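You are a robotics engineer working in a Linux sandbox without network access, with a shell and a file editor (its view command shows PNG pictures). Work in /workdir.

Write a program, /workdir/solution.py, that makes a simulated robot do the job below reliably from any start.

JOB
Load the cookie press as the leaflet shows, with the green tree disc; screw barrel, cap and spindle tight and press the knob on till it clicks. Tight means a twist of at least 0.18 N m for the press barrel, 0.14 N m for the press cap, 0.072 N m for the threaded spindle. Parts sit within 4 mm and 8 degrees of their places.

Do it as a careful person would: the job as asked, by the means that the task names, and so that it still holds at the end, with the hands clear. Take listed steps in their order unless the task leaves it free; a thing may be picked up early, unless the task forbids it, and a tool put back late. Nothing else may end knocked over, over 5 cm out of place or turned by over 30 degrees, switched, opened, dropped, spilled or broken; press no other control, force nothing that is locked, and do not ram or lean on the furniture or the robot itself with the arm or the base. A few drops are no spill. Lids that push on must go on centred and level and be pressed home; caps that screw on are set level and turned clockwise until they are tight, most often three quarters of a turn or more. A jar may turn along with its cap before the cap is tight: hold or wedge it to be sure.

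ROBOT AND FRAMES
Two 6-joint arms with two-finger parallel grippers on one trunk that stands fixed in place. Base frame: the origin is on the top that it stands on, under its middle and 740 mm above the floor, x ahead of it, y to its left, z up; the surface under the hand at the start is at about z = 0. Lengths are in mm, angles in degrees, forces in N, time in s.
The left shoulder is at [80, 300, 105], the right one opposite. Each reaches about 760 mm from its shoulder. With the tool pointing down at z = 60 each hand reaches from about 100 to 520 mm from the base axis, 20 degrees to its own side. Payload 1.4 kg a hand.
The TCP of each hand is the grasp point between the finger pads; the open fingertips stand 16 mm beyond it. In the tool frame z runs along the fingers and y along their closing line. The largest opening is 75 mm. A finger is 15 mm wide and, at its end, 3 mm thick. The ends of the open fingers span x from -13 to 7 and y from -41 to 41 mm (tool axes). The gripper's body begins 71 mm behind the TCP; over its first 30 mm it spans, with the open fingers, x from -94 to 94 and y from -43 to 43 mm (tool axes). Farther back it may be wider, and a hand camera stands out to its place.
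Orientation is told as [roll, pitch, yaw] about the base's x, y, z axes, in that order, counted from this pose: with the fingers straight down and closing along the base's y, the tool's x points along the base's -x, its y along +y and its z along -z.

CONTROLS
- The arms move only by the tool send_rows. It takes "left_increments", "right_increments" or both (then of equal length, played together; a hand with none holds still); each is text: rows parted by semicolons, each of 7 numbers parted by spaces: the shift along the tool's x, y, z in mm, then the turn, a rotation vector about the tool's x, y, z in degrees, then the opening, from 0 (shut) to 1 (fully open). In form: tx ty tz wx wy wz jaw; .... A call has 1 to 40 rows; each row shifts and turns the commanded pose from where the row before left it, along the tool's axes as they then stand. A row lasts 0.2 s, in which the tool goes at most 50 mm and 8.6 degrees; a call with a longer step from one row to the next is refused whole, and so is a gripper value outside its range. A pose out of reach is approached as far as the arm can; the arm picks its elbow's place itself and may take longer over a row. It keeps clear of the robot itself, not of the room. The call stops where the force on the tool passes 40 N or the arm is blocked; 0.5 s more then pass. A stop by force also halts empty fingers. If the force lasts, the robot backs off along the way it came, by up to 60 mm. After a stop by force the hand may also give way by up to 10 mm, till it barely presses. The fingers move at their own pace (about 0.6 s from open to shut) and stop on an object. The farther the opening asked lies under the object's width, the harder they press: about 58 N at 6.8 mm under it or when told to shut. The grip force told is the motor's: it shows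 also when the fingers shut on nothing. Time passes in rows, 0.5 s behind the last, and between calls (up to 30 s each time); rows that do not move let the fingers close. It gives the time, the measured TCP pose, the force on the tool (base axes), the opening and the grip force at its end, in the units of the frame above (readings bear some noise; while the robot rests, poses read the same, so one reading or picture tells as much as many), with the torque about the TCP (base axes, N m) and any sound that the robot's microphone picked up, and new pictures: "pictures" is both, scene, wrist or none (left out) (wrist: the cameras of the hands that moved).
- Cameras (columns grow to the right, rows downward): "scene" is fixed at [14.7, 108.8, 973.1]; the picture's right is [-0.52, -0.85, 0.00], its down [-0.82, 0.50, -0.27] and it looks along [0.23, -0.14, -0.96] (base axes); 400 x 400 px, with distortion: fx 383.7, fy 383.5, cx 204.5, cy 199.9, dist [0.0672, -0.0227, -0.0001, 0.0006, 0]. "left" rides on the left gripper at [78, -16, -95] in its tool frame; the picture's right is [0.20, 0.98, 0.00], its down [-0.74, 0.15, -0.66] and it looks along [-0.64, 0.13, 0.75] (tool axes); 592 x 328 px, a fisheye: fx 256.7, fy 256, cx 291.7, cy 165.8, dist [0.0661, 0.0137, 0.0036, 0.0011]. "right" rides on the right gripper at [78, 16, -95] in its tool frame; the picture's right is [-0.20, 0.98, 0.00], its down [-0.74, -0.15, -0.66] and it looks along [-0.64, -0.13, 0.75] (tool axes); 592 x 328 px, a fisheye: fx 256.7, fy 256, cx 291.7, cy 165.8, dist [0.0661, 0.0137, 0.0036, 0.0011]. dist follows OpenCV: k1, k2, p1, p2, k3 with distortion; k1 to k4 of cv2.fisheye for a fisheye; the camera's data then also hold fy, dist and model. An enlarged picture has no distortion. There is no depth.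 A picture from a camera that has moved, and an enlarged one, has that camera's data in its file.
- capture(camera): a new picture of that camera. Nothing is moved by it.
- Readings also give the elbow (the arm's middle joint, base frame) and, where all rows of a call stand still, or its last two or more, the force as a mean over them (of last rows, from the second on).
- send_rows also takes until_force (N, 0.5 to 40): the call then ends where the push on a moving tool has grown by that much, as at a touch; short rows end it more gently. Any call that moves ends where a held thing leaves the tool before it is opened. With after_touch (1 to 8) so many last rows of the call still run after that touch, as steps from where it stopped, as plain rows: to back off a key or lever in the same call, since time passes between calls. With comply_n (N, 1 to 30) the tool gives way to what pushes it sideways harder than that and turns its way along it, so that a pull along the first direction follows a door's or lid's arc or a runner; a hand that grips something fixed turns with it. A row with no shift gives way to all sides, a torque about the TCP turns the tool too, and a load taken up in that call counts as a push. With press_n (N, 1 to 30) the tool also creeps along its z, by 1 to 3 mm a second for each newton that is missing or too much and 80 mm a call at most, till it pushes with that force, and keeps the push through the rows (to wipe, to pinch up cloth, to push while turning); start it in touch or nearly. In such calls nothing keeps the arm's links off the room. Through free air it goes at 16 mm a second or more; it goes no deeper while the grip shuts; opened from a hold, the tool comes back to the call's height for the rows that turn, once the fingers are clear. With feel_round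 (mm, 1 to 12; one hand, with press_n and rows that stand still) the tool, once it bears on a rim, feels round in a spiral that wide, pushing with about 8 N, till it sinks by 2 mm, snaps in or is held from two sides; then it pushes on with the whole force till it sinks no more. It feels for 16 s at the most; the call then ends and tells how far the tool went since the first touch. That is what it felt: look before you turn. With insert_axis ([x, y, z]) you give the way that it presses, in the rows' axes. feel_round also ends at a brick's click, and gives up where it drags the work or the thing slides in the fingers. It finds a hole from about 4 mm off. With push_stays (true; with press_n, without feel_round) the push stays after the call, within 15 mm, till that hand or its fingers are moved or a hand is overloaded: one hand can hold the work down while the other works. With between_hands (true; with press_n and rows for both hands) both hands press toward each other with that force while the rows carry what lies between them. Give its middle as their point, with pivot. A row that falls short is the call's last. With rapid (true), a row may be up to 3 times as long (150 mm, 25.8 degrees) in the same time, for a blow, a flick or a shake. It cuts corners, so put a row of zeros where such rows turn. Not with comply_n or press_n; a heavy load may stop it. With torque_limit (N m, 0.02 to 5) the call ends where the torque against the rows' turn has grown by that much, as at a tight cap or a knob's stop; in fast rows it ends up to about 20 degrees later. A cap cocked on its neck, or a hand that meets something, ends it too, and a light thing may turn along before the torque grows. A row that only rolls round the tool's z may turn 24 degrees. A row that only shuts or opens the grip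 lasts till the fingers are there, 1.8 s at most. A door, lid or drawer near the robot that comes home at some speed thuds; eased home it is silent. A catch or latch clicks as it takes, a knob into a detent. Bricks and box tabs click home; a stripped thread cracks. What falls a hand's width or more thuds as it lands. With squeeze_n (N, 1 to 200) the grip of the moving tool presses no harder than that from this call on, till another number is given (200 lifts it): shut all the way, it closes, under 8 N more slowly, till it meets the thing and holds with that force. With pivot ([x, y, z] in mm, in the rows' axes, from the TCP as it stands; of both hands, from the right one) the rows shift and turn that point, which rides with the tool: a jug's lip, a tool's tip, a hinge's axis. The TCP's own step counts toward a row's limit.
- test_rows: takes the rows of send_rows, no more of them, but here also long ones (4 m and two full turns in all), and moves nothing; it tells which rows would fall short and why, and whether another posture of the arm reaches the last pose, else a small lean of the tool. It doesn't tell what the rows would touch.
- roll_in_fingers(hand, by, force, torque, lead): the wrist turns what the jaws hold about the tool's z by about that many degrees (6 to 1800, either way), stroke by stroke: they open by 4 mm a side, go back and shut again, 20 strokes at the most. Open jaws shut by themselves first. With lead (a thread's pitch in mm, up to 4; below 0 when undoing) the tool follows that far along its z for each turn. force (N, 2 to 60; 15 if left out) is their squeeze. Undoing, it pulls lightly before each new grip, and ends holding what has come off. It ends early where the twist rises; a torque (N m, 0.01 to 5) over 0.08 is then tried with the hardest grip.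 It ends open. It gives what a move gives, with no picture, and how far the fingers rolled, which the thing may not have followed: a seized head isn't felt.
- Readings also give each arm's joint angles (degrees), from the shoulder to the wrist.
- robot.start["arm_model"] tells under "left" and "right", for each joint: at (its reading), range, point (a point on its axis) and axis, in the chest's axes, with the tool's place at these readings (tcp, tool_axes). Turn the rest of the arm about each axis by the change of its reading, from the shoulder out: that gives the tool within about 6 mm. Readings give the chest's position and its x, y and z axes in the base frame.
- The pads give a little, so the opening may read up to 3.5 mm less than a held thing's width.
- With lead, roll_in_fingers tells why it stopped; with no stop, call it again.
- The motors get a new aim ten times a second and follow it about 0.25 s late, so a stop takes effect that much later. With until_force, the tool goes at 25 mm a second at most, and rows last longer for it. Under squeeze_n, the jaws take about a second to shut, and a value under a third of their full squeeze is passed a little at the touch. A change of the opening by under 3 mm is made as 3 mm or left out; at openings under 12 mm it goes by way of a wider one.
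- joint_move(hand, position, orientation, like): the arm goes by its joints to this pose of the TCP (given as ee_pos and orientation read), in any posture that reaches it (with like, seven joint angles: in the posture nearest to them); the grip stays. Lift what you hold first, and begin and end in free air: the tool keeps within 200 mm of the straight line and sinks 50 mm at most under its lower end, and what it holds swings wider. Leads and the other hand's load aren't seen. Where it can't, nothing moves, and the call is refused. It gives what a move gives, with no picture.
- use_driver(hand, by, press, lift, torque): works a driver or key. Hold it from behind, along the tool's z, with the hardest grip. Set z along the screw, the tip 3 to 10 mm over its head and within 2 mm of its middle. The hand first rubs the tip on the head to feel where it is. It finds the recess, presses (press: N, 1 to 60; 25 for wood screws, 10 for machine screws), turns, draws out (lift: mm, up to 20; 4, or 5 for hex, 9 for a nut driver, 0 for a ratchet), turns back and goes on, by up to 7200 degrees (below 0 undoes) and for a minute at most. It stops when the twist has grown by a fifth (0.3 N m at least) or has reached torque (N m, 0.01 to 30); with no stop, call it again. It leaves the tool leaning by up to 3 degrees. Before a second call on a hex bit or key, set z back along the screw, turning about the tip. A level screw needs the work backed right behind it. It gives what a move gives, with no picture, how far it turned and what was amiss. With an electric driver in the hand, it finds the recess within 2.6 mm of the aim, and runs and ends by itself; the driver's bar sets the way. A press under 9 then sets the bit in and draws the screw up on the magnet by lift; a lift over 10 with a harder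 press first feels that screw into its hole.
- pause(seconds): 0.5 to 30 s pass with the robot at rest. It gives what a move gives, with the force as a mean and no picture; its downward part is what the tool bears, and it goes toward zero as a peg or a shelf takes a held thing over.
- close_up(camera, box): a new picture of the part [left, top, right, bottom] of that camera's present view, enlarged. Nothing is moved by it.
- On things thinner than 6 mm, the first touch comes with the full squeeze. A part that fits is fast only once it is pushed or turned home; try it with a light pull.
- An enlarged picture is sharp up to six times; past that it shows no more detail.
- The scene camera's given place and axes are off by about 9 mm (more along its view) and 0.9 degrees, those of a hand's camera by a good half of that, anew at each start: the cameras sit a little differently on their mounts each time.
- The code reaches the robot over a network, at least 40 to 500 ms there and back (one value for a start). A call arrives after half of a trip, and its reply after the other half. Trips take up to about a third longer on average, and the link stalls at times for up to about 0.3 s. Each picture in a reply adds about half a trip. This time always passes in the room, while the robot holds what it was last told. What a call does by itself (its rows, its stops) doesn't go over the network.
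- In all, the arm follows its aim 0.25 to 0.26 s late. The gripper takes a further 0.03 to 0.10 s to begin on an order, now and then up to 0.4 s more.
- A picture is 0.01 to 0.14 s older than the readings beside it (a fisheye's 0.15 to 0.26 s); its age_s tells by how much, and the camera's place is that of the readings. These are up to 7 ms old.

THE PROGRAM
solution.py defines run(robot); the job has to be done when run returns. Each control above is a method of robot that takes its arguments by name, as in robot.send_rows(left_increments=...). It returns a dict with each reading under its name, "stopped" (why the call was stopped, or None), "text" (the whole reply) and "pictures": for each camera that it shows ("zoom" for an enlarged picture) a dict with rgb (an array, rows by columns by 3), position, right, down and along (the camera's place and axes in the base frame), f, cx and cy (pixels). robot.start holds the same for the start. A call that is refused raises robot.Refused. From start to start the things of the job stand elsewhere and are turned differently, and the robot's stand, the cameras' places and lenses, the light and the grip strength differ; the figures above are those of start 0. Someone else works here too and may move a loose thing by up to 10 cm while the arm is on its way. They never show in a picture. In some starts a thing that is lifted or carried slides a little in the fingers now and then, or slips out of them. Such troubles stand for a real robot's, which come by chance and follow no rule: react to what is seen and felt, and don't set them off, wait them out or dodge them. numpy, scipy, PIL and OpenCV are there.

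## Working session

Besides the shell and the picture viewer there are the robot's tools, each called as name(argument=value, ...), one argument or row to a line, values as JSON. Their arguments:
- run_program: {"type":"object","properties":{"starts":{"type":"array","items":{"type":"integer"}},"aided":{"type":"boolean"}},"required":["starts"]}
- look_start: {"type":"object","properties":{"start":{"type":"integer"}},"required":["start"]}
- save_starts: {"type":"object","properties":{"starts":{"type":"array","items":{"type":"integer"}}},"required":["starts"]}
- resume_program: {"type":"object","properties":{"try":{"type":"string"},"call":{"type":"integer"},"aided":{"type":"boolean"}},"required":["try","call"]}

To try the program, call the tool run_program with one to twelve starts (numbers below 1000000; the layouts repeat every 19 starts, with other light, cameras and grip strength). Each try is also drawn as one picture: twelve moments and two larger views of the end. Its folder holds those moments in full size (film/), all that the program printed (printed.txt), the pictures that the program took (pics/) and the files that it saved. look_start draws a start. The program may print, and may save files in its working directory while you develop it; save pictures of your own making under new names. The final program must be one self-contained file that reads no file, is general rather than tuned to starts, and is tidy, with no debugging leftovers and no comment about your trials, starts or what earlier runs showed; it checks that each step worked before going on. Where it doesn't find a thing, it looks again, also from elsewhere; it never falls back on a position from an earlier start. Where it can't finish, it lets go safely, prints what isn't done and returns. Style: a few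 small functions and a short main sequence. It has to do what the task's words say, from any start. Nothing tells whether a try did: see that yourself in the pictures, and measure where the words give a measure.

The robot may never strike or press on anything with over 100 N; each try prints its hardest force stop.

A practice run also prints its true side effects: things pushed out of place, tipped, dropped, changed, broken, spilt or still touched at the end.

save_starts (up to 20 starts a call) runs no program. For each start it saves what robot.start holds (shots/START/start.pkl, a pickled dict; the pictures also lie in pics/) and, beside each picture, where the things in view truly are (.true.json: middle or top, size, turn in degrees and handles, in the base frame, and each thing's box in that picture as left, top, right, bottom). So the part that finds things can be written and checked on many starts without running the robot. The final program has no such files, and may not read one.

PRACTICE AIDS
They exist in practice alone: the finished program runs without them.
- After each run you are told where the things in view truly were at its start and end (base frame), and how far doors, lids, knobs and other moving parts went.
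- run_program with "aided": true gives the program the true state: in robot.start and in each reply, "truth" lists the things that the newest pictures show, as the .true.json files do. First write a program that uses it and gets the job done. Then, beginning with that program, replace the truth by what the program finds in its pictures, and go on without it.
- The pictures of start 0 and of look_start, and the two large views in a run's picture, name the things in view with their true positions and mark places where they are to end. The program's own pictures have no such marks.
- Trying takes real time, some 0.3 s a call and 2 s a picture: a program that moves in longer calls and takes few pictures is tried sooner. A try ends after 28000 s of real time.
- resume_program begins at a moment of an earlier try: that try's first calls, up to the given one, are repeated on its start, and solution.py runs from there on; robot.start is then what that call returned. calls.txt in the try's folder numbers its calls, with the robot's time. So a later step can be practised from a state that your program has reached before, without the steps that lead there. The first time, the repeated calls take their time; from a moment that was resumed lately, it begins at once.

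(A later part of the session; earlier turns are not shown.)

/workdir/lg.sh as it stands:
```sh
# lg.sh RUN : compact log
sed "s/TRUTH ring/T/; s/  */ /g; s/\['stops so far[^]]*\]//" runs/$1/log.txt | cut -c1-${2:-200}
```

```bash
cd /workdir; for s in 34 37 38 41 43 44 42; do echo == $s; sh lg.sh 029_start$s 150 | awk '/assemble.*CAP/,/assemble.*SPINDLE/' | grep -E "stroke|!!|cap follow|best_turner" | sed 's/<< stroke//; s/fit f[0-9_]*cap follow//; s/moved.*| T/T/' | head -22; done 2>/dev/null | head -90
```

```text
== 34
<< best_turner right pitch 12 span 150
  [0.64, 0.63] at [224.8 -62.9 111.9] T [ 0. 0. 123.] t0 y-103
 150 deg [0.09 0.08 0.11 0.09 0.1 0.07] base 0.09 | T [237. -63. 11.] t0 y-111 | T [ 0. -1. 122.] t0 y107
  [0.68, 0.67] at [225.4 -63.5 110.4] T [ 0. 0. 122.] t0 y107
 150 deg [0.12 0.1 0.1 0.13 0.1 0.13] base 0.10 | T [237. -64. 11.] t0 y-112 | T [ 0. 0. 121.] t0 y-43
  [0.67, 0.68] at [224.9 -63.9 108.4] T [ 0. 0. 121.] t0 y-43
 150 deg [0.07 0.06 0.13 0.08 0.1 0.08] base 0.10 | T [236. -64. 11.] t0 y-113 | T [ 1. 1. 119.] t0 y167
  [0.68, 0.68] at [224.9 -63.6 107.7] T [ 0. 0. 119.] t0 y167
!! cap: the cap doesn't get tight
<< best_turner right pitch 12 span 150
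  [0.66, 0.66] at [224.7 -63.7 107.8] T [ 0. 0. 119.] t0 y167
 125 deg [0.08 0.07 0.09 0.18 0.34 0.35] base 0.10 | T [235. -64. 11.] t0 y-144 | T [ 0. 0. 119.] t0 y42
  [0.67, 0.67] at [223.3 -63.4 106.9] T [ 0. 0. 119.] t0 y42
== 37
<< best_turner right pitch 12 span 150
  [0.67, 0.66] at [192.8 -78.3 113. ] T [ 0. 0. 123.] t0 y-94
 150 deg [0.08 0.12 0.09 0.09 0.05 0.09] base 0.09 | T [196. -84. 11.] t0 y-117 | T [ 0. 0. 122.] t0 y116
  [0.69, 0.68] at [192.2 -77.2 111.6] T [ 0. 0. 122.] t0 y116
 150 deg [0.12 0.06 0.05 0.08 0.1 0.07] base 0.08 | T [195. -84. 11.] t0 y-117 | T [ 1. 0. 121.] t0 y-33
  [0.69, 0.69] at [192.1 -77.3 110.6] T [ 0. 0. 121.] t0 y-34
 150 deg [0.07 0.11 0.08 0.07 0.11 0.06] base 0.08 | T [195. -84. 11.] t0 y-118 | T [ 0. -1. 119.] t0 y176
  [0.69, 0.68] at [191.8 -77.4 109.4] T [ 0. 0. 119.] t0 y176
!! cap: the cap doesn't get tight
<< best_turner right pitch 12 span 150
  [0.65, 0.66] at [191.5 -78.3 109.4] T [ 0. 0. 119.] t0 y176
 125 deg [0.06 0.15 0.12 0.22 0.32 0.3 ] base 0.08 | T [192. -85. 11.] t0 y-149 | T [ 0. 0. 119.] t0 y52
  [0.69, 0.69] at [189. -78.5 108.7] T [ 0. 0. 119.] t0 y52
== 38
<< best_turner right pitch 12 span 150
  [0.64, 0.64] at [192. -55.5 112.2] T [ 0. 0. 123.] t0 y93
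 150 deg [0.08 0.12 0.09 0.13 0.07 0.13] base 0.10 | T [189. -54. 11.] t0 y-150 | T [ 0. 0. 122.] t0 y-57
  [0.69, 0.68] at [193. -55.1 110.4] T [ 0. 0. 122.] t0 y-57
 150 deg [0.13 0.1 0.12 0.11 0.07 0.06] base 0.11 | T [189. -55. 11.] t0 y-153 | T [ 0. 1. 121.] t0 y152
  [0.67, 0.66] at [193. -56.7 109.4] T [ 0. 0. 121.] t0 y152
 150 deg [0.09 0.08 0.11 0.08 0.11 0.12] base 0.10 | T [189. -55. 11.] t0 y-153 | T [ 0. 0. 120.] t0 y1
  [0.67, 0.66] at [192.1 -56.4 108.2] T [ 0. 0. 119.] t0 y2
!! cap: the cap doesn't get tight
<< best_turner right pitch 12 span 150
  [0.65, 0.65] at [192.4 -56.9 108.1] T [ 0. 0. 119.] t0 y2
 125 deg [0.12 0.11 0.12 0.2 0.4 0.33] base 0.10 | T [187. -58. 11.] t0 y176 | T [ 0. 0. 119.] t0 y-123
  [0.69, 0.69] at [190.2 -58.7 107.5] T [ 0. 0. 119.] t0 y-123
== 41
<< best_turner right pitch 12 span 150
  [0.65, 0.65] at [259.4 -53.9 111.4] T [ 0. 0. 123.] t0 y-116
 150 deg [0.09 0.12 0.1 0.12 0.1 0.07] base 0.10 | T [256. -51. 11.] t0 y-149 | T [ 0. 0. 122.] t0 y94
  [0.66, 0.67] at [259.3 -53.4 110.1] T [ 0. 0. 122.] t0 y94
 150 deg [0.07 0.08 0.14 0.14 0.09 0.08] base 0.10 | T [256. -51. 11.] t0 y-150 | T [ 0. 0. 121.] t0 y-57
  [0.67, 0.67] at [259.5 -53.6 108.6] T [ 0. 0. 121.] t0 y-57
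 150 deg [0.13 0.11 0.1 0.14 0.06 0.07] base 0.10 | T [256. -51. 11.] t0 y-150 | T [ 1. 0. 119.] t0 y153
  [0.66, 0.66] at [259.8 -53.6 107.8] T [ 0. 0. 119.] t0 y153
!! cap: the cap doesn't get tight
<< best_turner right pitch 12 span 150
  [0.64, 0.64] at [259. -53.4 107.5] T [ 0. 0. 119.] t0 y153
 125 deg [0.07 0.11 0.11 0.2 0.38 0.37] base 0.10 | T [256. -53. 11.] t0 y178 | T [ 0. -1. 119.] t0 y29
  [0.66, 0.66] at [259.7 -56.2 106.9] T [ 0. 0. 119.] t0 y29
== 43
<< best_turner right pitch 12 span 150
  [0.64, 0.65] at [196.4 20. 112.2] T [ 0. 0. 123.] t0 y151
 150 deg [0.04 0.05 0.11 0.12 0.18 0.15] base 0.11 | T [208. 20. 11.] t0 y-133 | T [ 0. 1. 122.] t0 y1
  [0.68, 0.68] at [196.2 19.1 110.9] T [ 0. 0. 122.] t0 y0
 150 deg [0.09 0.1 0.12 0.17 0.12 0.14] base 0.12 | T [208. 20. 11.] t0 y-134 | T [ 0. -1. 121.] t0 y-149
  [0.68, 0.67] at [196.4 18.9 109.3] T [ 0. 0. 121.] t0 y-149
 150 deg [0.07 0.08 0.11 0.12 0.15 0.16] base 0.11 | T [208. 20. 11.] t0 y-135 | T [ 0. 0. 119.] t0 y61
  [0.66, 0.65] at [195.9 18.6 108.4] T [ 0. 0. 119.] t0 y61
!! cap: the cap doesn't get tight
<< best_turner right pitch 12 span 150
  [0.65, 0.66] at [196.8 18.6 108.6] T [ 0. 0. 119.] t0 y61
 125 deg [0.16 0.06 0.06 0.19 0.35 0.38] base 0.11 | T [203. 19. 11.] t0 y-163 | T [ 0. 0. 119.] t0 y-63
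  [0.66, 0.66] at [191.9 18.3 107.7] T [ 0. 0. 119.] t0 y-63
== 44
<< best_turner right pitch 12 span 150
  [0.65, 0.65] at [271.4 -49.4 111.4] T [ 0. 0. 123.] t0 y-118
 150 deg [0.04 0.11 0.09 0.06 0.06 0.06] base 0.06 | T [265. -49. 11.] t0 y-98 | T [ 0. 0. 122.] t0 y93
  [0.67, 0.67] at [271.3 -48.6 110.2] T [ 0. 0. 122.] t0 y93
 150 deg [0.1 0.1 0.06 0.09 0.03 0.02] base 0.06 | T [265. -49. 11.] t0 y-98 | T [ 0. 0. 121.] t0 y-57
  [0.67, 0.67] at [271.1 -48.6 109. ] T [ 0. 0. 121.] t0 y-57
 150 deg [0.06 0.1 0.06 0.08 0.02 0.04] base 0.06 | T [265. -49. 11.] t0 y-98 | T [ 0. 0. 119.] t0 y153
  [0.67, 0.67] at [270.8 -48.6 107.8] T [ 0. 0. 119.] t0 y153
!! cap: the cap doesn't get tight
<< best_turner right pitch 12 span 150
  [0.63, 0.64] at [271.3 -49.2 107.9] T [ 0. 0. 119.] t0 y153
 125 deg [0.04 0.1 0.06 0.15 0.33 0.33] base 0.06 | T [262. -50. 11.] t0 y-130 | T [ 0. 0. 119.] t0 y29
  [0.67, 0.67] at [267.9 -49.9 106.9] T [ 0. 0. 119.] t0 y29
== 42
<< best_turner right pitch 12 span 150
  [0.64, 0.64] at [250.2 -29.6 111.2] T [ 0. 0. 123.] t0 y131
 150 deg [0.1 0.07 0.08 0.11 0.07 0.12] base 0.09 | T [245. -25. 11.] t0 y-126 | T [ 0. 0. 122.] t0 y-19
  [0.66, 0.66] at [249.7 -29.1 109.9] T [ 0. 0. 122.] t0 y-19
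 150 deg [0.11 0.12 0.07 0.08 0.09 0.1 ] base 0.10 | T [245. -25. 11.] t0 y-126 | T [ 0. 0. 121.] t0 y-169
```

```bash
cd /workdir; for s in 34 35 36 37 38 39 40 41 42 43 44 45; do sh lg.sh 029_start$s 200 | awk -v s=$s '/>> assemble/{p=$4; n=0} /<< stroke/{n++; l=$0; if(n==1) first=$0} /<< assemble/{if(n&&p!="CAP"){match(first,/T \[[^]]*\]/); print s,p,n,substr(first,RSTART+2,RLENGTH-2),substr(l,11,75)}}'; done; sh lg.sh 029_start42 170 | awk '/assemble.*SPINDLE/,/assemble.*KNOB/' | grep -E "stroke|!!|spindle follow|best_turner" | tail -12
```

```text
34 BARREL 4 [235. -56. 11.] 125 deg [0.13 0.09 0.1 0.11 0.34 0.35] base 0.09 | T [236. -62. 12.] t0 y-1
34 SPINDLE 16 [235. -65. 11.] 96 deg [0.08 0.06 0. 0.13 0.23 0.21] base 0.07 | T [225. -77. 11.] t1 y166 
35 BARREL 5 [266. -32. 11.] 50 deg [0.14 0.09 0.16 0.29 0.34 0.32] base 0.11 | T [265. -39. 14.] t1 y-1
35 SPINDLE 18 [258. -45. 11.] 51 deg [0.13 0.15 0.15 0.18 0.23 0.21] base 0.08 | T [227. -76. 12.] t3 y41
36 BARREL 4 [177. 21. 11.] 150 deg [0.14 0.12 0.12 0.27 0.32 0.35] base 0.10 | T [170. 17. 11.] t0 y-1
36 SPINDLE 18 [168. 14. 11.] 45 deg [0.12 0.14 0.06 0.12 0.2 0.2 ] base 0.08 | T [162. -3. 11.] t1 y151 
37 BARREL 4 [197. -80. 12.] 150 deg [0.1 0.12 0.1 0.25 0.32 0.31] base 0.08 | T [194. -83. 12.] t1 y-11
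37 SPINDLE 16 [192. -85. 11.] 45 deg [0.17 0.16 0.14 0.23 0.26 0.33] base 0.14 | T [184. -66. 12.] t2 y16
38 BARREL 4 [187. -48. 11.] 150 deg [0.11 0.12 0.1 0.18 0.46 0.32] base 0.11 | T [186. -52. 11.] t0 y-1
38 SPINDLE 20 [174. -66. 12.] 84 deg [0.17 0.19 0.21 0.16 0.22 0.19] base 0.09 | T [153. -90. 11.] t0 y11
39 BARREL 4 [ 240. -149. 11.] 150 deg [0.09 0.13 0.1 0.29 0.33 0.41] base 0.11 | T [ 242. -162. 11.] t0 y
39 SPINDLE 20 [ 242. -165. 11.] 39 deg [0.15 0.15 0.12 0.1 0.23 0.22] base 0.12 | T [ 230. -181. 11.] t1 y1
40 BARREL 4 [234. -29. 12.] 125 deg [0.14 0.06 0.1 0.13 0.33 0.44] base 0.10 | T [233. -31. 12.] t0 y-1
40 SPINDLE 16 [225. -36. 11.] 76 deg [0.11 0.15 0.17 0.19 0.27 0.24] base 0.11 | T [214. -47. 11.] t1 y12
41 BARREL 4 [261. -40. 14.] 150 deg [0.08 0.11 0.09 0.3 0.38 0.38] base 0.10 | T [261. -45. 11.] t0 y-1
41 SPINDLE 17 [254. -58. 11.] 51 deg [0.1 0.08 0.09 0.2 0.22 0.23] base 0.10 | T [242. -75. 12.] t3 y120 
42 BARREL 4 [241. -25. 12.] 150 deg [0.12 0.1 0.09 0.22 0.33 0.32] base 0.10 | T [243. -25. 13.] t1 y-1
42 SPINDLE 19 [240. -24. 12.] 48 deg [0.16 0.18 0.17 0.11 0.26 0.3 ] base 0.08 | T [188. -47. 11.] t1 y-1
43 BARREL 4 [213. 23. 12.] 150 deg [0.11 0.11 0.12 0.25 0.33 0.35] base 0.10 | T [207. 22. 11.] t0 y-1
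43 SPINDLE 16 [203. 18. 12.] 76 deg [0.08 0.22 0.2 0.19 0.25 0.23] base 0.11 | T [182. -8. 12.] t3 y80 |
44 BARREL 4 [269. -45. 13.] 125 deg [-0.01 0.1 0.09 0.1 0.34 0.38] base 0.09 | T [267. -48. 11.] t0 y-9
44 SPINDLE 19 [255. -53. 11.] 45 deg [0.06 0.16 0.14 0.15 0.2 0.26] base 0.09 | T [216. -81. 11.] t1 y121
45 BARREL 4 [230. -88. 11.] 125 deg [0.07 0.06 0.11 0.1 0.34 0.41] base 0.09 | T [223. -96. 11.] t0 y-1
45 SPINDLE 18 [222. -98. 11.] 72 deg [0.23 0.22 0.33 0.21 0.33 0.35] base 0.13 | T [219. -69. 12.] t1 y95
 fit f573_204_spindle follow [0.48, 0.47] at [244.3 -46.6 112.3] moved [ 1.3 -0. -0.2] tilt 0.9 by 0.9 | T [ 0. 0. 166.] t0 y-77
<< stroke 108 deg [0.11 0.1 0.13 0.15 0.18 0.15] base 0.08 | T [224. -50. 12.] t3 y115 | T [ 6. 2. 167.] t3 y175
 fit f586_206_spindle follow [0.24, 0.41] at [229.2 -54.2 112.2] moved [-9.3 -1.4 -0.3] tilt 1.0 by 1.0 | T [ 0. 0. 166.] t0 y175
<< stroke 108 deg [0.15 0.18 0.15 0.19 0.13 0.19] base 0.08 | T [207. -46. 12.] t3 y18 | T [ 7. -1. 167.] t3 y75
 fit f600_208_spindle follow [0.23, 0.41] at [212.5 -50.1 112.1] moved [-10.6 3.4 -0.8] tilt 1.1 by 1.1 | T [ 0. 0. 166.] t0 y75
<< stroke 102 deg [0.13 0.19 0.16 0.18 0.17 0.11] base 0.08 | T [198. -38. 12.] t2 y-79 | T [ 3. -3. 166.] t2 y-25
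 fit f611_210_spindle follow [0.44, 0.45] at [204. -42.3 112.5] moved [-5.2 4.7 -0.2] tilt 0.8 by 0.8 | T [ 0. 0. 166.] t0 y-25
!! spindle: the spindle doesn't get tight
<< best_turner right pitch 30 span 96
 fit f618_214_spindle follow [0.49, 0.48] at [203.7 -41.5 112.1] moved [1.9 2. 1.9] tilt 0.9 by 0.9 | T [ 0. 0. 166.] t0 y-25
<< stroke 48 deg [0.16 0.18 0.17 0.11 0.26 0.3 ] base 0.08 | T [188. -47. 11.] t1 y-126 | T [ 2. 3. 166.] t1 y-72
 fit f627_216_spindle follow [0.47, 0.47] at [193.9 -50.2 112. ] moved [-2.8 -2.3 -1.3] tilt 1.0 by 1.0 | T [ 0. 0. 166.] t0 y-73
```

```bash
cd /workdir; sh lg.sh 029_start34 190 | awk '/assemble.*KNOB/,/END/' | grep -vE "astray| fit" | cut -c1-175 | head -48
```

```text
>> assemble 579 KNOB cpu 237
<< stance left score 14.4 pitch 35 aside False
 #580 1478.1 r n22 [239.8, -348.2, 224.2] [2.4, -25.2, -12.5] F [-0.45, 0.26, -0.79] [0.04, -0.03, 0.07] w 74.4 0.0 
 #581 1489.9 l n40 [288.3, -252.1, 442.7] [172.0, -83.1, 115.2] F [-0.2, 0.3, 0.5] [-0.1, 0.03, 0.06] w 74.7 0.0 
 #582 1492.9 l n17 [256.9, -314.3, 306.8] [17.5, -80.2, -94.7] F [-1.6, 11.7, 5.1] [0.09, 0.18, -0.17] w 74.7 0.0 stopped in row 12 (left hand): the force on the tool passed i
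!! knob: the left arm was stopped (stopped in row 12 (left hand): the force on the tool passed its limit at 43 N (the readings are from after the stop) (hand on the other arm)
>> withdraw 582 left
 #583 1494.7 l n6 [257.4, -314.7, 307.9] [17.7, -80.4, -94.8] F [-2.4, 13.73, 3.12] [0.05, 0.16, -0.17] w 74.7 0.1 
>> withdraw 583 right
<< stance left score 14.4 pitch 35 aside False
 #584 1497.1 l n12 [243.3, -330.9, 296.3] [30.5, -81.1, -107.1] F [-1.2, 15.5, 0.9] [-0.13, 0.13, -0.24] w 74.4 0.1 stopped in row 7 (left hand): the force on the tool passed 
!! knob: the left arm was stopped (stopped in row 7 (left hand): the force on the tool passed its limit at 44 N (the readings are from after the stop) (hand on the other arm);
>> withdraw 584 left
 #585 1499.0 l n6 [244.6, -331.2, 300.8] [33.1, -81.8, -109.5] F [-0.93, 15.68, 2.38] [0.04, 0.19, -0.31] w 74.4 0.1 
>> withdraw 585 right
<< stance left score 14.4 pitch 35 aside False
 #586 1501.7 l n12 [239.2, -342.5, 293.9] [40.8, -83.0, -118.0] F [-1.1, 14.8, 3.9] [0.06, 0.24, -0.31] w 74.4 0.1 stopped in row 8 (left hand): the force on the tool passed i
!! knob: the left arm was stopped (stopped in row 8 (left hand): the force on the tool passed its limit at 40 N (the readings are from after the stop) (hand on the other arm);
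>> withdraw 586 left
 #587 1503.5 l n6 [240.0, -343.9, 295.6] [44.0, -83.4, -121.1] F [-1.18, 15.32, 2.98] [0.06, 0.19, -0.29] w 74.4 0.1 
>> withdraw 587 right
<< stance left score 14.4 pitch 35 aside False
 #588 1506.2 l n12 [232.2, -349.6, 285.8] [6.9, -85.4, -83.3] F [-1.5, 13.9, 5.5] [0.11, 0.27, -0.21] w 74.4 0.0 stopped in row 9 (left hand): the arm was blocked (hand on the
!! knob: the left arm was stopped (stopped in row 9 (left hand): the arm was blocked (hand on the other arm); the commanded pose is now the measured one)
>> withdraw 588 left
 #589 1508.0 l n6 [233.5, -351.6, 288.2] [8.6, -86.2, -84.9] F [-1.22, 13.76, 4.63] [0.1, 0.25, -0.19] w 74.4 0.1 
>> withdraw 589 right
<< stance left score 14.4 pitch 35 aside False
 #590 1510.6 l n12 [229.2, -354.3, 277.3] [30.2, -83.9, -109.4] F [-1.2, 12.1, 3.8] [0.06, 0.17, -0.26] w 74.7 0.0 stopped in row 8 (left hand): the arm was blocked (hand on t
!! knob: the left arm was stopped (stopped in row 8 (left hand): the arm was blocked (hand on the other arm); the commanded pose is now the measured one)
>> withdraw 590 left
 #591 1512.5 l n6 [230.7, -358.0, 284.4] [44.2, -85.5, -123.3] F [-1.41, 15.55, 3.5] [0.13, 0.16, -0.27] w 74.7 0.0 
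>> withdraw 591 right
<< stance left score 14.4 pitch 35 aside False
 #592 1515.0 l n11 [224.4, -356.3, 270.9] [-5.7, -84.7, -72.3] F [-1.2, 14.3, 5.2] [0.1, 0.28, -0.18] w 74.4 0.1 stopped in row 8 (left hand): the arm was blocked (hand on the
!! knob: the left arm was stopped (stopped in row 8 (left hand): the arm was blocked (hand on the other arm); the commanded pose is now the measured one)
>> withdraw 592 left
 #593 1516.9 l n6 [226.5, -359.7, 277.1] [-5.1, -86.5, -72.7] F [-2.38, 16.53, 2.38] [0.13, 0.26, -0.19] w 74.7 0.1 
>> withdraw 593 right
<< stance left score 14.4 pitch 35 aside False
 #594 1519.4 l n10 [223.1, -358.3, 266.4] [-3.0, -83.7, -75.2] F [-0.9, 14.4, 3.5] [0.15, 0.19, -0.28] w 74.4 0.1 stopped in row 8 (left hand): the arm was blocked (hand on th
!! knob: the left arm was stopped (stopped in row 8 (left hand): the arm was blocked (hand on the other arm); the commanded pose is now the measured one)
>> withdraw 594 left
 #595 1521.2 l n6 [224.2, -360.9, 269.3] [-3.8, -84.8, -74.3] F [-1.37, 15.98, 3.14] [0.15, 0.15, -0.26] w 74.7 0.1 
>> withdraw 595 right
<< stance left score 14.4 pitch 35 aside False
 #596 1524.2 l n10 [181.0, -257.8, 59.8] [-2.9, -36.5, -86.7] F [0.09, 1.07, 0.71] [-0.06, -0.05, 0.07] w 74.7 0.0 
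 #597 1530.0 l n26 [182.8, -260.9, 73.0] [-2.2, -38.0, -87.2] F [-3.3, 12.5, -2.6] [-0.11, -0.02, 0.0] w 74.7 0.0 
```

```bash
cd /workdir; for s in 35 37; do sh lg.sh 029_start$s 170 | awk '/assemble.*BARREL/,/assemble.*DOUGH/' | grep -v "^ #" | grep -vE "find [a-z]|astray|vantages|withdraw" | head -34; done
```

```text
>> assemble 69 BARREL cpu 63
 fit f071_016_barrel find_near [0.38, 0.32] at [342.5 169.1 31.1] moved [-0.3 -1.5 1.3] tilt 89.2 by 0.8 | T [312. 117. 32.] t90 y146
<< rim_edge 21.8 0.49
<< rim_edge 21 0.27
<< tell_ends axis [-0.48 -0.88 0.01] | T [312. 117. 32.] t90 y146
<< stance left score 15.3 pitch 63 aside False
<< stance left score 15.3 pitch 63 aside False
 fit f074_017_barrel find_near [0.37, 0.37] at [344.8 170.2 33. ] moved [2.2 1.1 0.7] tilt 90.6 by 1.3 | T [312. 117. 32.] t90 y146
 fit f081_018_barrel measure_load [0.45, 0.47] at [347. 168.4 82.7] moved [0.5 0. 0.6] tilt 90.4 by 0.1 | T [314. 116. 80.] t90 y152
<< take left w 46.7 | T [314. 116. 80.] t90 y152
>> put_in 81 barrel left
<< watcher right dist 299 slant 56 ease 23 side 12
 fit f085_019_ring register [0.28, 0.29] at [270.4 -21.1 0.1] moved [-2.4 2.6 -1.6] tilt 0.4 by 0.4 | T [263. -30. 11.] t0 y-75
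 fit f085_020_barrel measure_load [0.46, 0.46] at [272. -21.8 43.7] moved [ 0.6 -0.1 0.1] tilt 0.5 by 0.9 | T [-2. 3. 94.] t1 y161
 fit f085_021_barrel register [0.42, 0.42] at [270.8 -24. 45.5] moved [-1.3 -2.2 1.9] tilt 0.6 by 0.1 | T [-2. 3. 94.] t1 y161
 fit f085_022_ring find_press [0.28, 0.27] at [271.5 -26.1 2.5] moved [-1.2 -2.2 1.6] tilt 1.3 by 1.3 | T [263. -30. 11.] t0 y-75
<< look True est [ 0.1 4. 41.2] drift [ 3.4 -0.4 -0.2] | T [-2. 3. 94.] t1 y161
 fit f090_023_ring register [0.32, 0.32] at [273.8 -23.1 1.4] moved [ 1.9 2.6 -1.1] tilt 0.4 by 0.4 | T [263. -30. 11.] t0 y-75
 fit f090_024_barrel measure_load [0.48, 0.48] at [270.5 -27.7 30.5] moved [-0.3 -0.2 -0.1] tilt 0.6 by 0.4 | T [-3. -2. 82.] t1 y161
 fit f090_025_barrel register [0.41, 0.43] at [269.6 -29.6 32.3] moved [-1. -2.1 1.8] tilt 0.5 by 0.1 | T [-3. -2. 82.] t1 y161
 fit f090_026_ring find_press [0.38, 0.38] at [271.7 -25.9 2. ] moved [-0.1 0. 0.8] tilt 0.6 by 0.6 | T [263. -30. 11.] t0 y-75
<< look True est [-1.3 -1.9 28.6] drift [ 2.6 -1. -0.9] | T [-3. -2. 82.] t1 y161
 fit f095_027_ring register [0.32, 0.32] at [273. -23.6 0.4] moved [ 1.2 2.1 -1.5] tilt 0.1 by 0.1 | T [263. -30. 11.] t0 y-75
 fit f095_028_barrel measure_load [0.46, 0.47] at [270.4 -27.3 29.4] moved [-0. -0.2 0.1] tilt 0.3 by 0.2 | T [-3. -1. 80.] t1 y161
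 fit f095_029_barrel register [0.42, 0.41] at [269.1 -29.4 31.3] moved [-1.2 -2.2 1.9] tilt 0.2 by 0.1 | T [-3. -1. 80.] t1 y161
 fit f095_030_ring find_press [0.39, 0.38] at [271.6 -26.1 2. ] moved [-0.1 -0.3 0.7] tilt 0.6 by 0.6 | T [263. -30. 11.] t0 y-75
<< look True est [-1.4 -1.3 27.4] drift [ 2.5 -1. -1.3] | T [-3. -1. 80.] t1 y161
 fit f100_031_ring register [0.32, 0.32] at [273.4 -23.8 0. ] moved [ 1.6 2.1 -2. ] tilt 0.1 by 0.1 | T [263. -30. 11.] t0 y-75
 fit f100_032_barrel measure_load [0.41, 0.41] at [272.1 -27.3 31.4] moved [-0.6 -0.2 -0.3] tilt 0.8 by 0.6 | T [-2. -2. 83.] t1 y161
 fit f100_033_barrel register [0.42, 0.41] at [270.2 -30.2 33.5] moved [-2.1 -3. 2.1] tilt 0.6 by 0.2 | T [-2. -2. 83.] t1 y161
 fit f100_034_ring find_press [0.37, 0.36] at [272.6 -24.7 1.7] moved [0.9 1.1 0.3] tilt 0.4 by 0.4 | T [263. -30. 11.] t0 y-75
<< look True est [-0.7 -2.4 29.7] drift [ 2.8 -0.1 -1.4] | T [-2. -2. 83.] t1 y161
 fit f105_035_ring register [0.32, 0.31] at [273.7 -23. -0. ] moved [ 1. 1.9 -1.8] tilt 0.1 by 0.1 | T [263. -30. 11.] t0 y-75
 fit f105_036_barrel measure_load [0.44, 0.44] at [273.9 -24.1 30.1] moved [ 0.4 -0. 0.3] tilt 0.1 by 0.0 | T [-1. 0. 81.] t2 y161
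>> assemble 82 BARREL cpu 62
 fit f085_024_barrel find_near [0.4, 0.43] at [271.1 -36.7 30.8] moved [-0.4 0.2 4.7] tilt 84.7 by 2.9 | T [305. -1. 30.] t98 y-160
<< rim_edge 21.8 0.23
<< rim_edge 21 0.43
<< tell_ends axis [-0.53 -0.84 -0.09] | T [305. -1. 30.] t98 y-160
<< stance right score 14.5 pitch -55 aside False
<< stance right score 14.5 pitch -55 aside False
 fit f089_025_barrel find_near [0.4, 0.4] at [327.6 55.1 39.6] moved [ 2. 2.9 -3.4] tilt 98.0 by 3.0 | T [305. -1. 30.] t98 y-160
 fit f095_026_barrel measure_load [0.32, 0.31] at [328.5 55.7 87.9] moved [2.2 1.8 0.2] tilt 97.3 by 0.3 | T [305. -1. 78.] t97 y-162
<< take right w 46.6 | T [305. -1. 78.] t97 y-162
>> put_in 95 barrel right
<< watcher left dist 246 slant 59 ease 22 side 24
 fit f099_027_ring register [0.27, 0.32] at [195.5 -77.5 7. ] moved [-0.4 -3.4 1.1] tilt 2.6 by 2.6 | T [200. -79. 11.] t0 y-67
 fit f099_028_barrel measure_load [0.25, 0.25] at [195.4 -72.8 44.4] moved [-0.3 1.6 -2.6] tilt 0.8 by 1.7 | T [-3. -2. 97.] t1 y-43
 fit f099_029_barrel register [0.28, 0.39] at [196. -72.7 53.2] moved [0.2 1.5 8.8] tilt 0.8 by 1.5 | T [-3. -2. 97.] t1 y-43
 fit f099_030_ring find_press FAILED [0.23, 0.23] at [196.1 -73.7 3.6] moved [0. 0. 0.] tilt 0.0 by 0.0 | T [200. -79. 11.] t0 y-67
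<< look False est [-0.7 1. 40.8] drift [-1. 2.5 -9.7] | T [-3. -2. 97.] t1 y-43
!! barrel: the press is not where it should be
>> search 102 press
<< chart disc [194. -56. 26.] t0 cross disc [180. 43. 26.] t1 star disc [170. 167. 25.] t2 knob [ 193. -295. 21.] t2 cap [ 298. -180. 24.] t5 ring [194. -56. 26.] t0 doug
>> put_in 137 barrel right
<< watcher left dist 237 slant 60 ease 26 side 37
 fit f142_031_ring register [0.25, 0.29] at [195.2 -77.2 6.6] moved [ 1.8 -20.9 -8.6] tilt 1.9 by 1.9 | T [200. -79. 11.] t0 y-67
 fit f142_032_barrel measure_load [0.29, 0.29] at [195.9 -60.8 61.9] moved [ 0.4 -1.8 2.9] tilt 2.5 by 2.1 | T [ -3. 15. 111.] t3 y-44
 fit f142_033_barrel register [0.15, 0.39] at [191.9 -41.2 75.5] moved [-3.9 19.8 13.5] tilt 2.8 by 0.3 | T [ -3. 15. 111.] t3 y-44
 fit f142_034_ring find_press FAILED [0.14, 0.25] at [193.6 -56. 15.2] moved [0. 0. 0.] tilt 0.0 by 0.0 | T [200. -79. 11.] t0 y-67
<< look False est [ 2.3 -4.8 46.8] drift [ 1.6 -0.1 -4.5] | T [ -3. 15. 111.] t3 y-44
!! barrel: the press is not where it should be
>> search 145 press
<< chart disc [195. -75. 16.] t0 cross disc [180. 43. 27.] t3 star disc [170. 167. 25.] t2 knob [ 193. -295. 21.] t2 cap [ 299. -179. 23.] t1 ring [195. -75. 16.] t0 doug
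>> put_in 182 barrel right
<< watcher left dist 246 slant 55 ease 20 side 43
 fit f187_035_ring register [0.31, 0.31] at [197.2 -74.3 5.8] moved [2. 0.7 1.2] tilt 0.8 by 0.8 | T [200. -79. 11.] t0 y-67
 fit f187_036_barrel measure_load [0.26, 0.29] at [196. -75.1 50.8] moved [-0.5 -0.5 2.4] tilt 0.8 by 1.6 | T [-1. -1. 99.] t2 y-44
```

```bash
cd /workdir; sh lg.sh 029_start35 170 | awk '/assemble.*BARREL/,/assemble.*DOUGH/' | grep -v "^ #" | grep -E "FAILED|!!|chart|watcher|search" | sed 's/cross disc.*ring/ring/' | cut -c1-150 | head -50; ls runs/029_start37/f099* runs/029_start35/f1[01]*ring*
```

```text
<< watcher right dist 299 slant 56 ease 23 side 12
 fit f114_043_ring find_press FAILED [0.11, 0.15] at [272.9 -26.3 1.5] moved [0. 0. 0.] tilt 0.0 by 0.0 | T [265. -32. 11.] t0 y-74
!! barrel: the press is not where it should be
>> search 115 press
<< chart disc [ 383. -118. 24.] t0 ring [ 383. -118. 24.] t
 fit f153_044_ring find_press FAILED [0.15, 0.16] at [ 382.7 -117.9 12.7] moved [0. 0. 0.] tilt 0.0 by 0.0 | T [265. -32. 11.] t0 y-74
!! barrel: the press is not where it should be
>> search 154 press
<< chart disc [274. -26. 14.] t0 ring [274. -26. 13.] t0 do
 fit f185_045_ring find_press FAILED [0.14, 0.14] at [273.9 -25.9 2.4] moved [0. 0. 0.] tilt 0.0 by 0.0 | T [265. -32. 11.] t0 y-74
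!! barrel: the press is not where it should be
>> search 186 press
<< chart disc [ 381. -137. 41.] t0 ring [ 381. -137. 41.] t
 fit f218_046_ring find_press FAILED [0.11, 0.09] at [ 380.5 -136.9 30. ] moved [0. 0. 0.] tilt 0.0 by 0.0 | T [265. -32. 11.] t0 y-74
!! barrel: the press is not where it should be
>> search 219 press
<< chart disc [275. -27. 12.] t0 ring [275. -27. 12.] t0 do
 fit f253_047_ring find_press FAILED [0.13, 0.16] at [274.6 -27.3 0.8] moved [0. 0. 0.] tilt 0.0 by 0.0 | T [265. -32. 11.] t0 y-74
!! barrel: the press is not where it should be
>> search 254 press
<< chart disc [273. -9. 28.] t0 ring [273. -9. 27.] t0 doug
 fit f297_048_ring find_press FAILED [0.05, 0.08] at [273.2 -9.4 16.5] moved [0. 0. 0.] tilt 0.0 by 0.0 | T [265. -32. 11.] t0 y-74
!! barrel: the press is not where it should be
>> search 298 press
<< chart disc [275. -27. 12.] t0 ring [275. -27. 12.] t0 do
 fit f338_050_barrel find_near FAILED [0.16, 0.18] at [273.9 -22.9 18.2] moved [0. 0. 0.] tilt 0.0 by 0.0 | T [217. -19. 39.] t109 y64
 fit f338_051_barrel find_near FAILED [0.14, 0.19] at [273.9 -40.9 21.3] moved [0. 0. 0.] tilt 20.0 by 0.0 | T [217. -19. 39.] t109 y64
 fit f338_052_barrel find_near FAILED [0.15, 0.17] at [289.4 -31.9 21.3] moved [0. 0. 0.] tilt 20.0 by 0.0 | T [217. -19. 39.] t109 y64
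 fit f338_053_barrel find_near FAILED [0.14, 0.17] at [289.4 -14. 21.3] moved [0. 0. 0.] tilt 20.0 by 0.0 | T [217. -19. 39.] t109 y64
 fit f338_054_barrel find_near FAILED [0.12, 0.15] at [273.9 -5. 21.3] moved [0. 0. 0.] tilt 20.0 by 0.0 | T [217. -19. 39.] t109 y64
 fit f338_055_barrel find_near FAILED [0.12, 0.16] at [258.3 -14. 21.3] moved [0. 0. 0.] tilt 20.0 by 0.0 | T [217. -19. 39.] t109 y64
 fit f338_056_barrel find_near FAILED [0.14, 0.17] at [258.3 -31.9 21.3] moved [0. 0. 0.] tilt 20.0 by 0.0 | T [217. -19. 39.] t109 y64
!! barrel: the barrel is not where it should be
 fit f341_058_barrel find_near FAILED [0.18, 0.18] at [273.9 -22.6 17.4] moved [0. 0. 0.] tilt 0.0 by 0.0 | T [217. -19. 39.] t109 y64
 fit f341_059_barrel find_near FAILED [0.14, 0.21] at [273.9 -40.5 20.6] moved [0. 0. 0.] tilt 20.0 by 0.0 | T [217. -19. 39.] t109 y64
 fit f341_060_barrel find_near FAILED [0.15, 0.16] at [289.5 -31.5 20.6] moved [0. 0. 0.] tilt 20.0 by 0.0 | T [217. -19. 39.] t109 y64
 fit f341_061_barrel find_near FAILED [0.14, 0.16] at [289.5 -13.6 20.6] moved [0. 0. 0.] tilt 20.0 by 0.0 | T [217. -19. 39.] t109 y64
 fit f341_062_barrel find_near FAILED [0.11, 0.13] at [273.9 -4.6 20.6] moved [0. 0. 0.] tilt 20.0 by 0.0 | T [217. -19. 39.] t109 y64
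 fit f341_063_barrel find_near FAILED [0.11, 0.16] at [258.4 -13.6 20.6] moved [0. 0. 0.] tilt 20.0 by 0.0 | T [217. -19. 39.] t109 y64
 fit f341_064_barrel find_near FAILED [0.14, 0.17] at [258.4 -31.5 20.6] moved [0. 0. 0.] tilt 20.0 by 0.0 | T [217. -19. 39.] t109 y64
!! barrel: the barrel is not where it should be
 fit f344_066_barrel find_near FAILED [0.15, 0.16] at [275.2 -24. 17.5] moved [0. 0. 0.] tilt 0.0 by 0.0 | T [217. -19. 39.] t109 y64
 fit f344_067_barrel find_near FAILED [0.15, 0.2] at [275.2 -42. 20.7] moved [0. 0. 0.] tilt 20.0 by 0.0 | T [217. -19. 39.] t109 y64
 fit f344_068_barrel find_near FAILED [0.11, 0.18] at [290.8 -33. 20.7] moved [0. 0. 0.] tilt 20.0 by 0.0 | T [217. -19. 39.] t109 y64
 fit f344_069_barrel find_near FAILED [0.15, 0.17] at [290.8 -15. 20.7] moved [0. 0. 0.] tilt 20.0 by 0.0 | T [217. -19. 39.] t109 y64
 fit f344_070_barrel find_near FAILED [0.12, 0.12] at [275.2 -6.1 20.7] moved [0. 0. 0.] tilt 20.0 by 0.0 | T [217. -19. 39.] t109 y64
 fit f344_071_barrel find_near FAILED [0.13, 0.18] at [259.7 -15. 20.7] moved [0. 0. 0.] tilt 20.0 by 0.0 | T [217. -19. 39.] t109 y64
 fit f344_072_barrel find_near FAILED [0.14, 0.18] at [259.7 -33. 20.7] moved [0. 0. 0.] tilt 20.0 by 0.0 | T [217. -19. 39.] t109 y64
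!! barrel: the barrel is not where it should be
>> search 345 barrel
runs/029_start35/f100_031_ring.jpg
runs/029_start35/f100_034_ring.jpg
runs/029_start35/f105_035_ring.jpg
runs/029_start35/f105_038_ring.jpg
runs/029_start35/f108_039_ring.jpg
runs/029_start35/f108_042_ring.jpg
runs/029_start35/f114_043_ring.jpg
runs/029_start37/f099_027_ring.jpg
runs/029_start37/f099_028_barrel.jpg
runs/029_start37/f099_029_barrel.jpg
runs/029_start37/f099_030_ring.jpg
```

```bash
cd /workdir; sh lg.sh 029_start35 170 | sed -n '/f105_035/,/search 115/p' | grep -v vantages; cd runs; python ../mont.py ../tmp/m.png 2 0.55 029_start37/f099_030_ring.jpg 029_start37/f099_028_barrel.jpg 029_start35/f108_042_ring.jpg 029_start35/f114_043_ring.jpg
```

```text
 fit f105_035_ring register [0.32, 0.31] at [273.7 -23. -0. ] moved [ 1. 1.9 -1.8] tilt 0.1 by 0.1 | T [263. -30. 11.] t0 y-75
 fit f105_036_barrel measure_load [0.44, 0.44] at [273.9 -24.1 30.1] moved [ 0.4 -0. 0.3] tilt 0.1 by 0.0 | T [-1. 0. 81.] t2 y161
 fit f105_037_barrel register [0.4, 0.4] at [272.4 -26.6 32.2] moved [-1.7 -2.5 2.1] tilt 0.3 by 0.2 | T [-1. 0. 81.] t2 y161
 fit f105_038_ring find_press [0.37, 0.37] at [272.9 -24.8 1.8] moved [0.2 0.1 0.3] tilt 0.4 by 0.4 | T [263. -30. 11.] t0 y-75
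<< look True est [ 0.9 0.6 28.3] drift [ 3.3 0.6 -1.8] | T [-1. 0. 81.] t2 y161
<< astray [1.1 1.3 0.1] | T [-1. 0. 81.] t2 y161
<< astray [ 1.1 28.3 0.1] | T [-1. 0. 81.] t2 y161
 #106 328.1 l n9 [262.1, -31.4, 95.6] [-3.8, -64.8, -13.4] F [-1.62, 1.3, 7.14] [0.23, 0.11, 0.02] w 46.5 50.4 
 fit f108_039_ring register [0.28, 0.3] at [276.4 -23.5 -0.3] moved [ 3.3 1.3 -2.1] tilt 0.0 by 0.0 | T [265. -31. 11.] t0 y-75
 fit f108_040_barrel measure_load [0.41, 0.41] at [275.5 -26.1 20. ] moved [-1.5 0.5 -1.3] tilt 1.3 by 0.2 | T [ 1. 0. 74.] t3 y162
 fit f108_041_barrel register [0.28, 0.33] at [275.5 -26.3 24. ] moved [-0.6 -0.9 4. ] tilt 1.8 by 1.0 | T [ 1. 0. 74.] t3 y162
 fit f108_042_ring find_press [0.3, 0.29] at [272.5 -26.4 1.2] moved [-0.3 -1.6 -0.4] tilt 1.1 by 1.1 | T [265. -31. 11.] t0 y-75
<< look True est [ 2.6 0.1 18.8] drift [-0.1 -0.7 -3.6] | T [ 1. 0. 74.] t3 y162
<< astray [2.6 1.4 1.3] | T [ 1. 0. 74.] t3 y162
 #109 333.9 r n14 [212.3, -348.0, 217.0] [1.2, -18.5, -12.8] F [-0.36, -0.07, -3.26] [0.02, -0.1, 0.08] w 75.0 0.0 
 #110 335.4 l n4 [261.7, -32.6, 93.3] [-3.7, -64.6, -13.7] F [-0.15, 0.65, 2.11] [-0.01, -0.04, 0.05] w 56.6 0.1 
 #111 337.3 l n6 [235.3, -24.8, 105.0] [-4.6, -63.9, -13.4] F [1.85, 0.15, -3.95] [-0.06, 0.07, -0.11] w 56.6 0.0 
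 #112 341.7 l n11 [216.9, -10.0, 150.3] [-1.0, -21.1, -23.3] F [-2.92, 4.87, -2.71] [-0.07, -0.08, 0.09] w 74.6 0.2 
 #113 347.6 l n26 [215.6, -10.9, 147.4] [-0.6, -20.8, -23.4] F [1.2, -2.9, 2.1] [0.01, -0.03, -0.01] w 74.6 0.0 
 fit f114_043_ring find_press FAILED [0.11, 0.15] at [272.9 -26.3 1.5] moved [0. 0. 0.] tilt 0.0 by 0.0 | T [265. -32. 11.] t0 y-74
!! barrel: the press is not where it should be
>> withdraw 114 left
 #115 350.1 l n6 [215.6, -10.9, 147.3] [-0.6, -20.8, -23.4] F [1.42, -2.55, 1.57] [0.03, -0.01, 0.01] w 74.6 0.0 
>> withdraw 115 right
>> search 115 press
```

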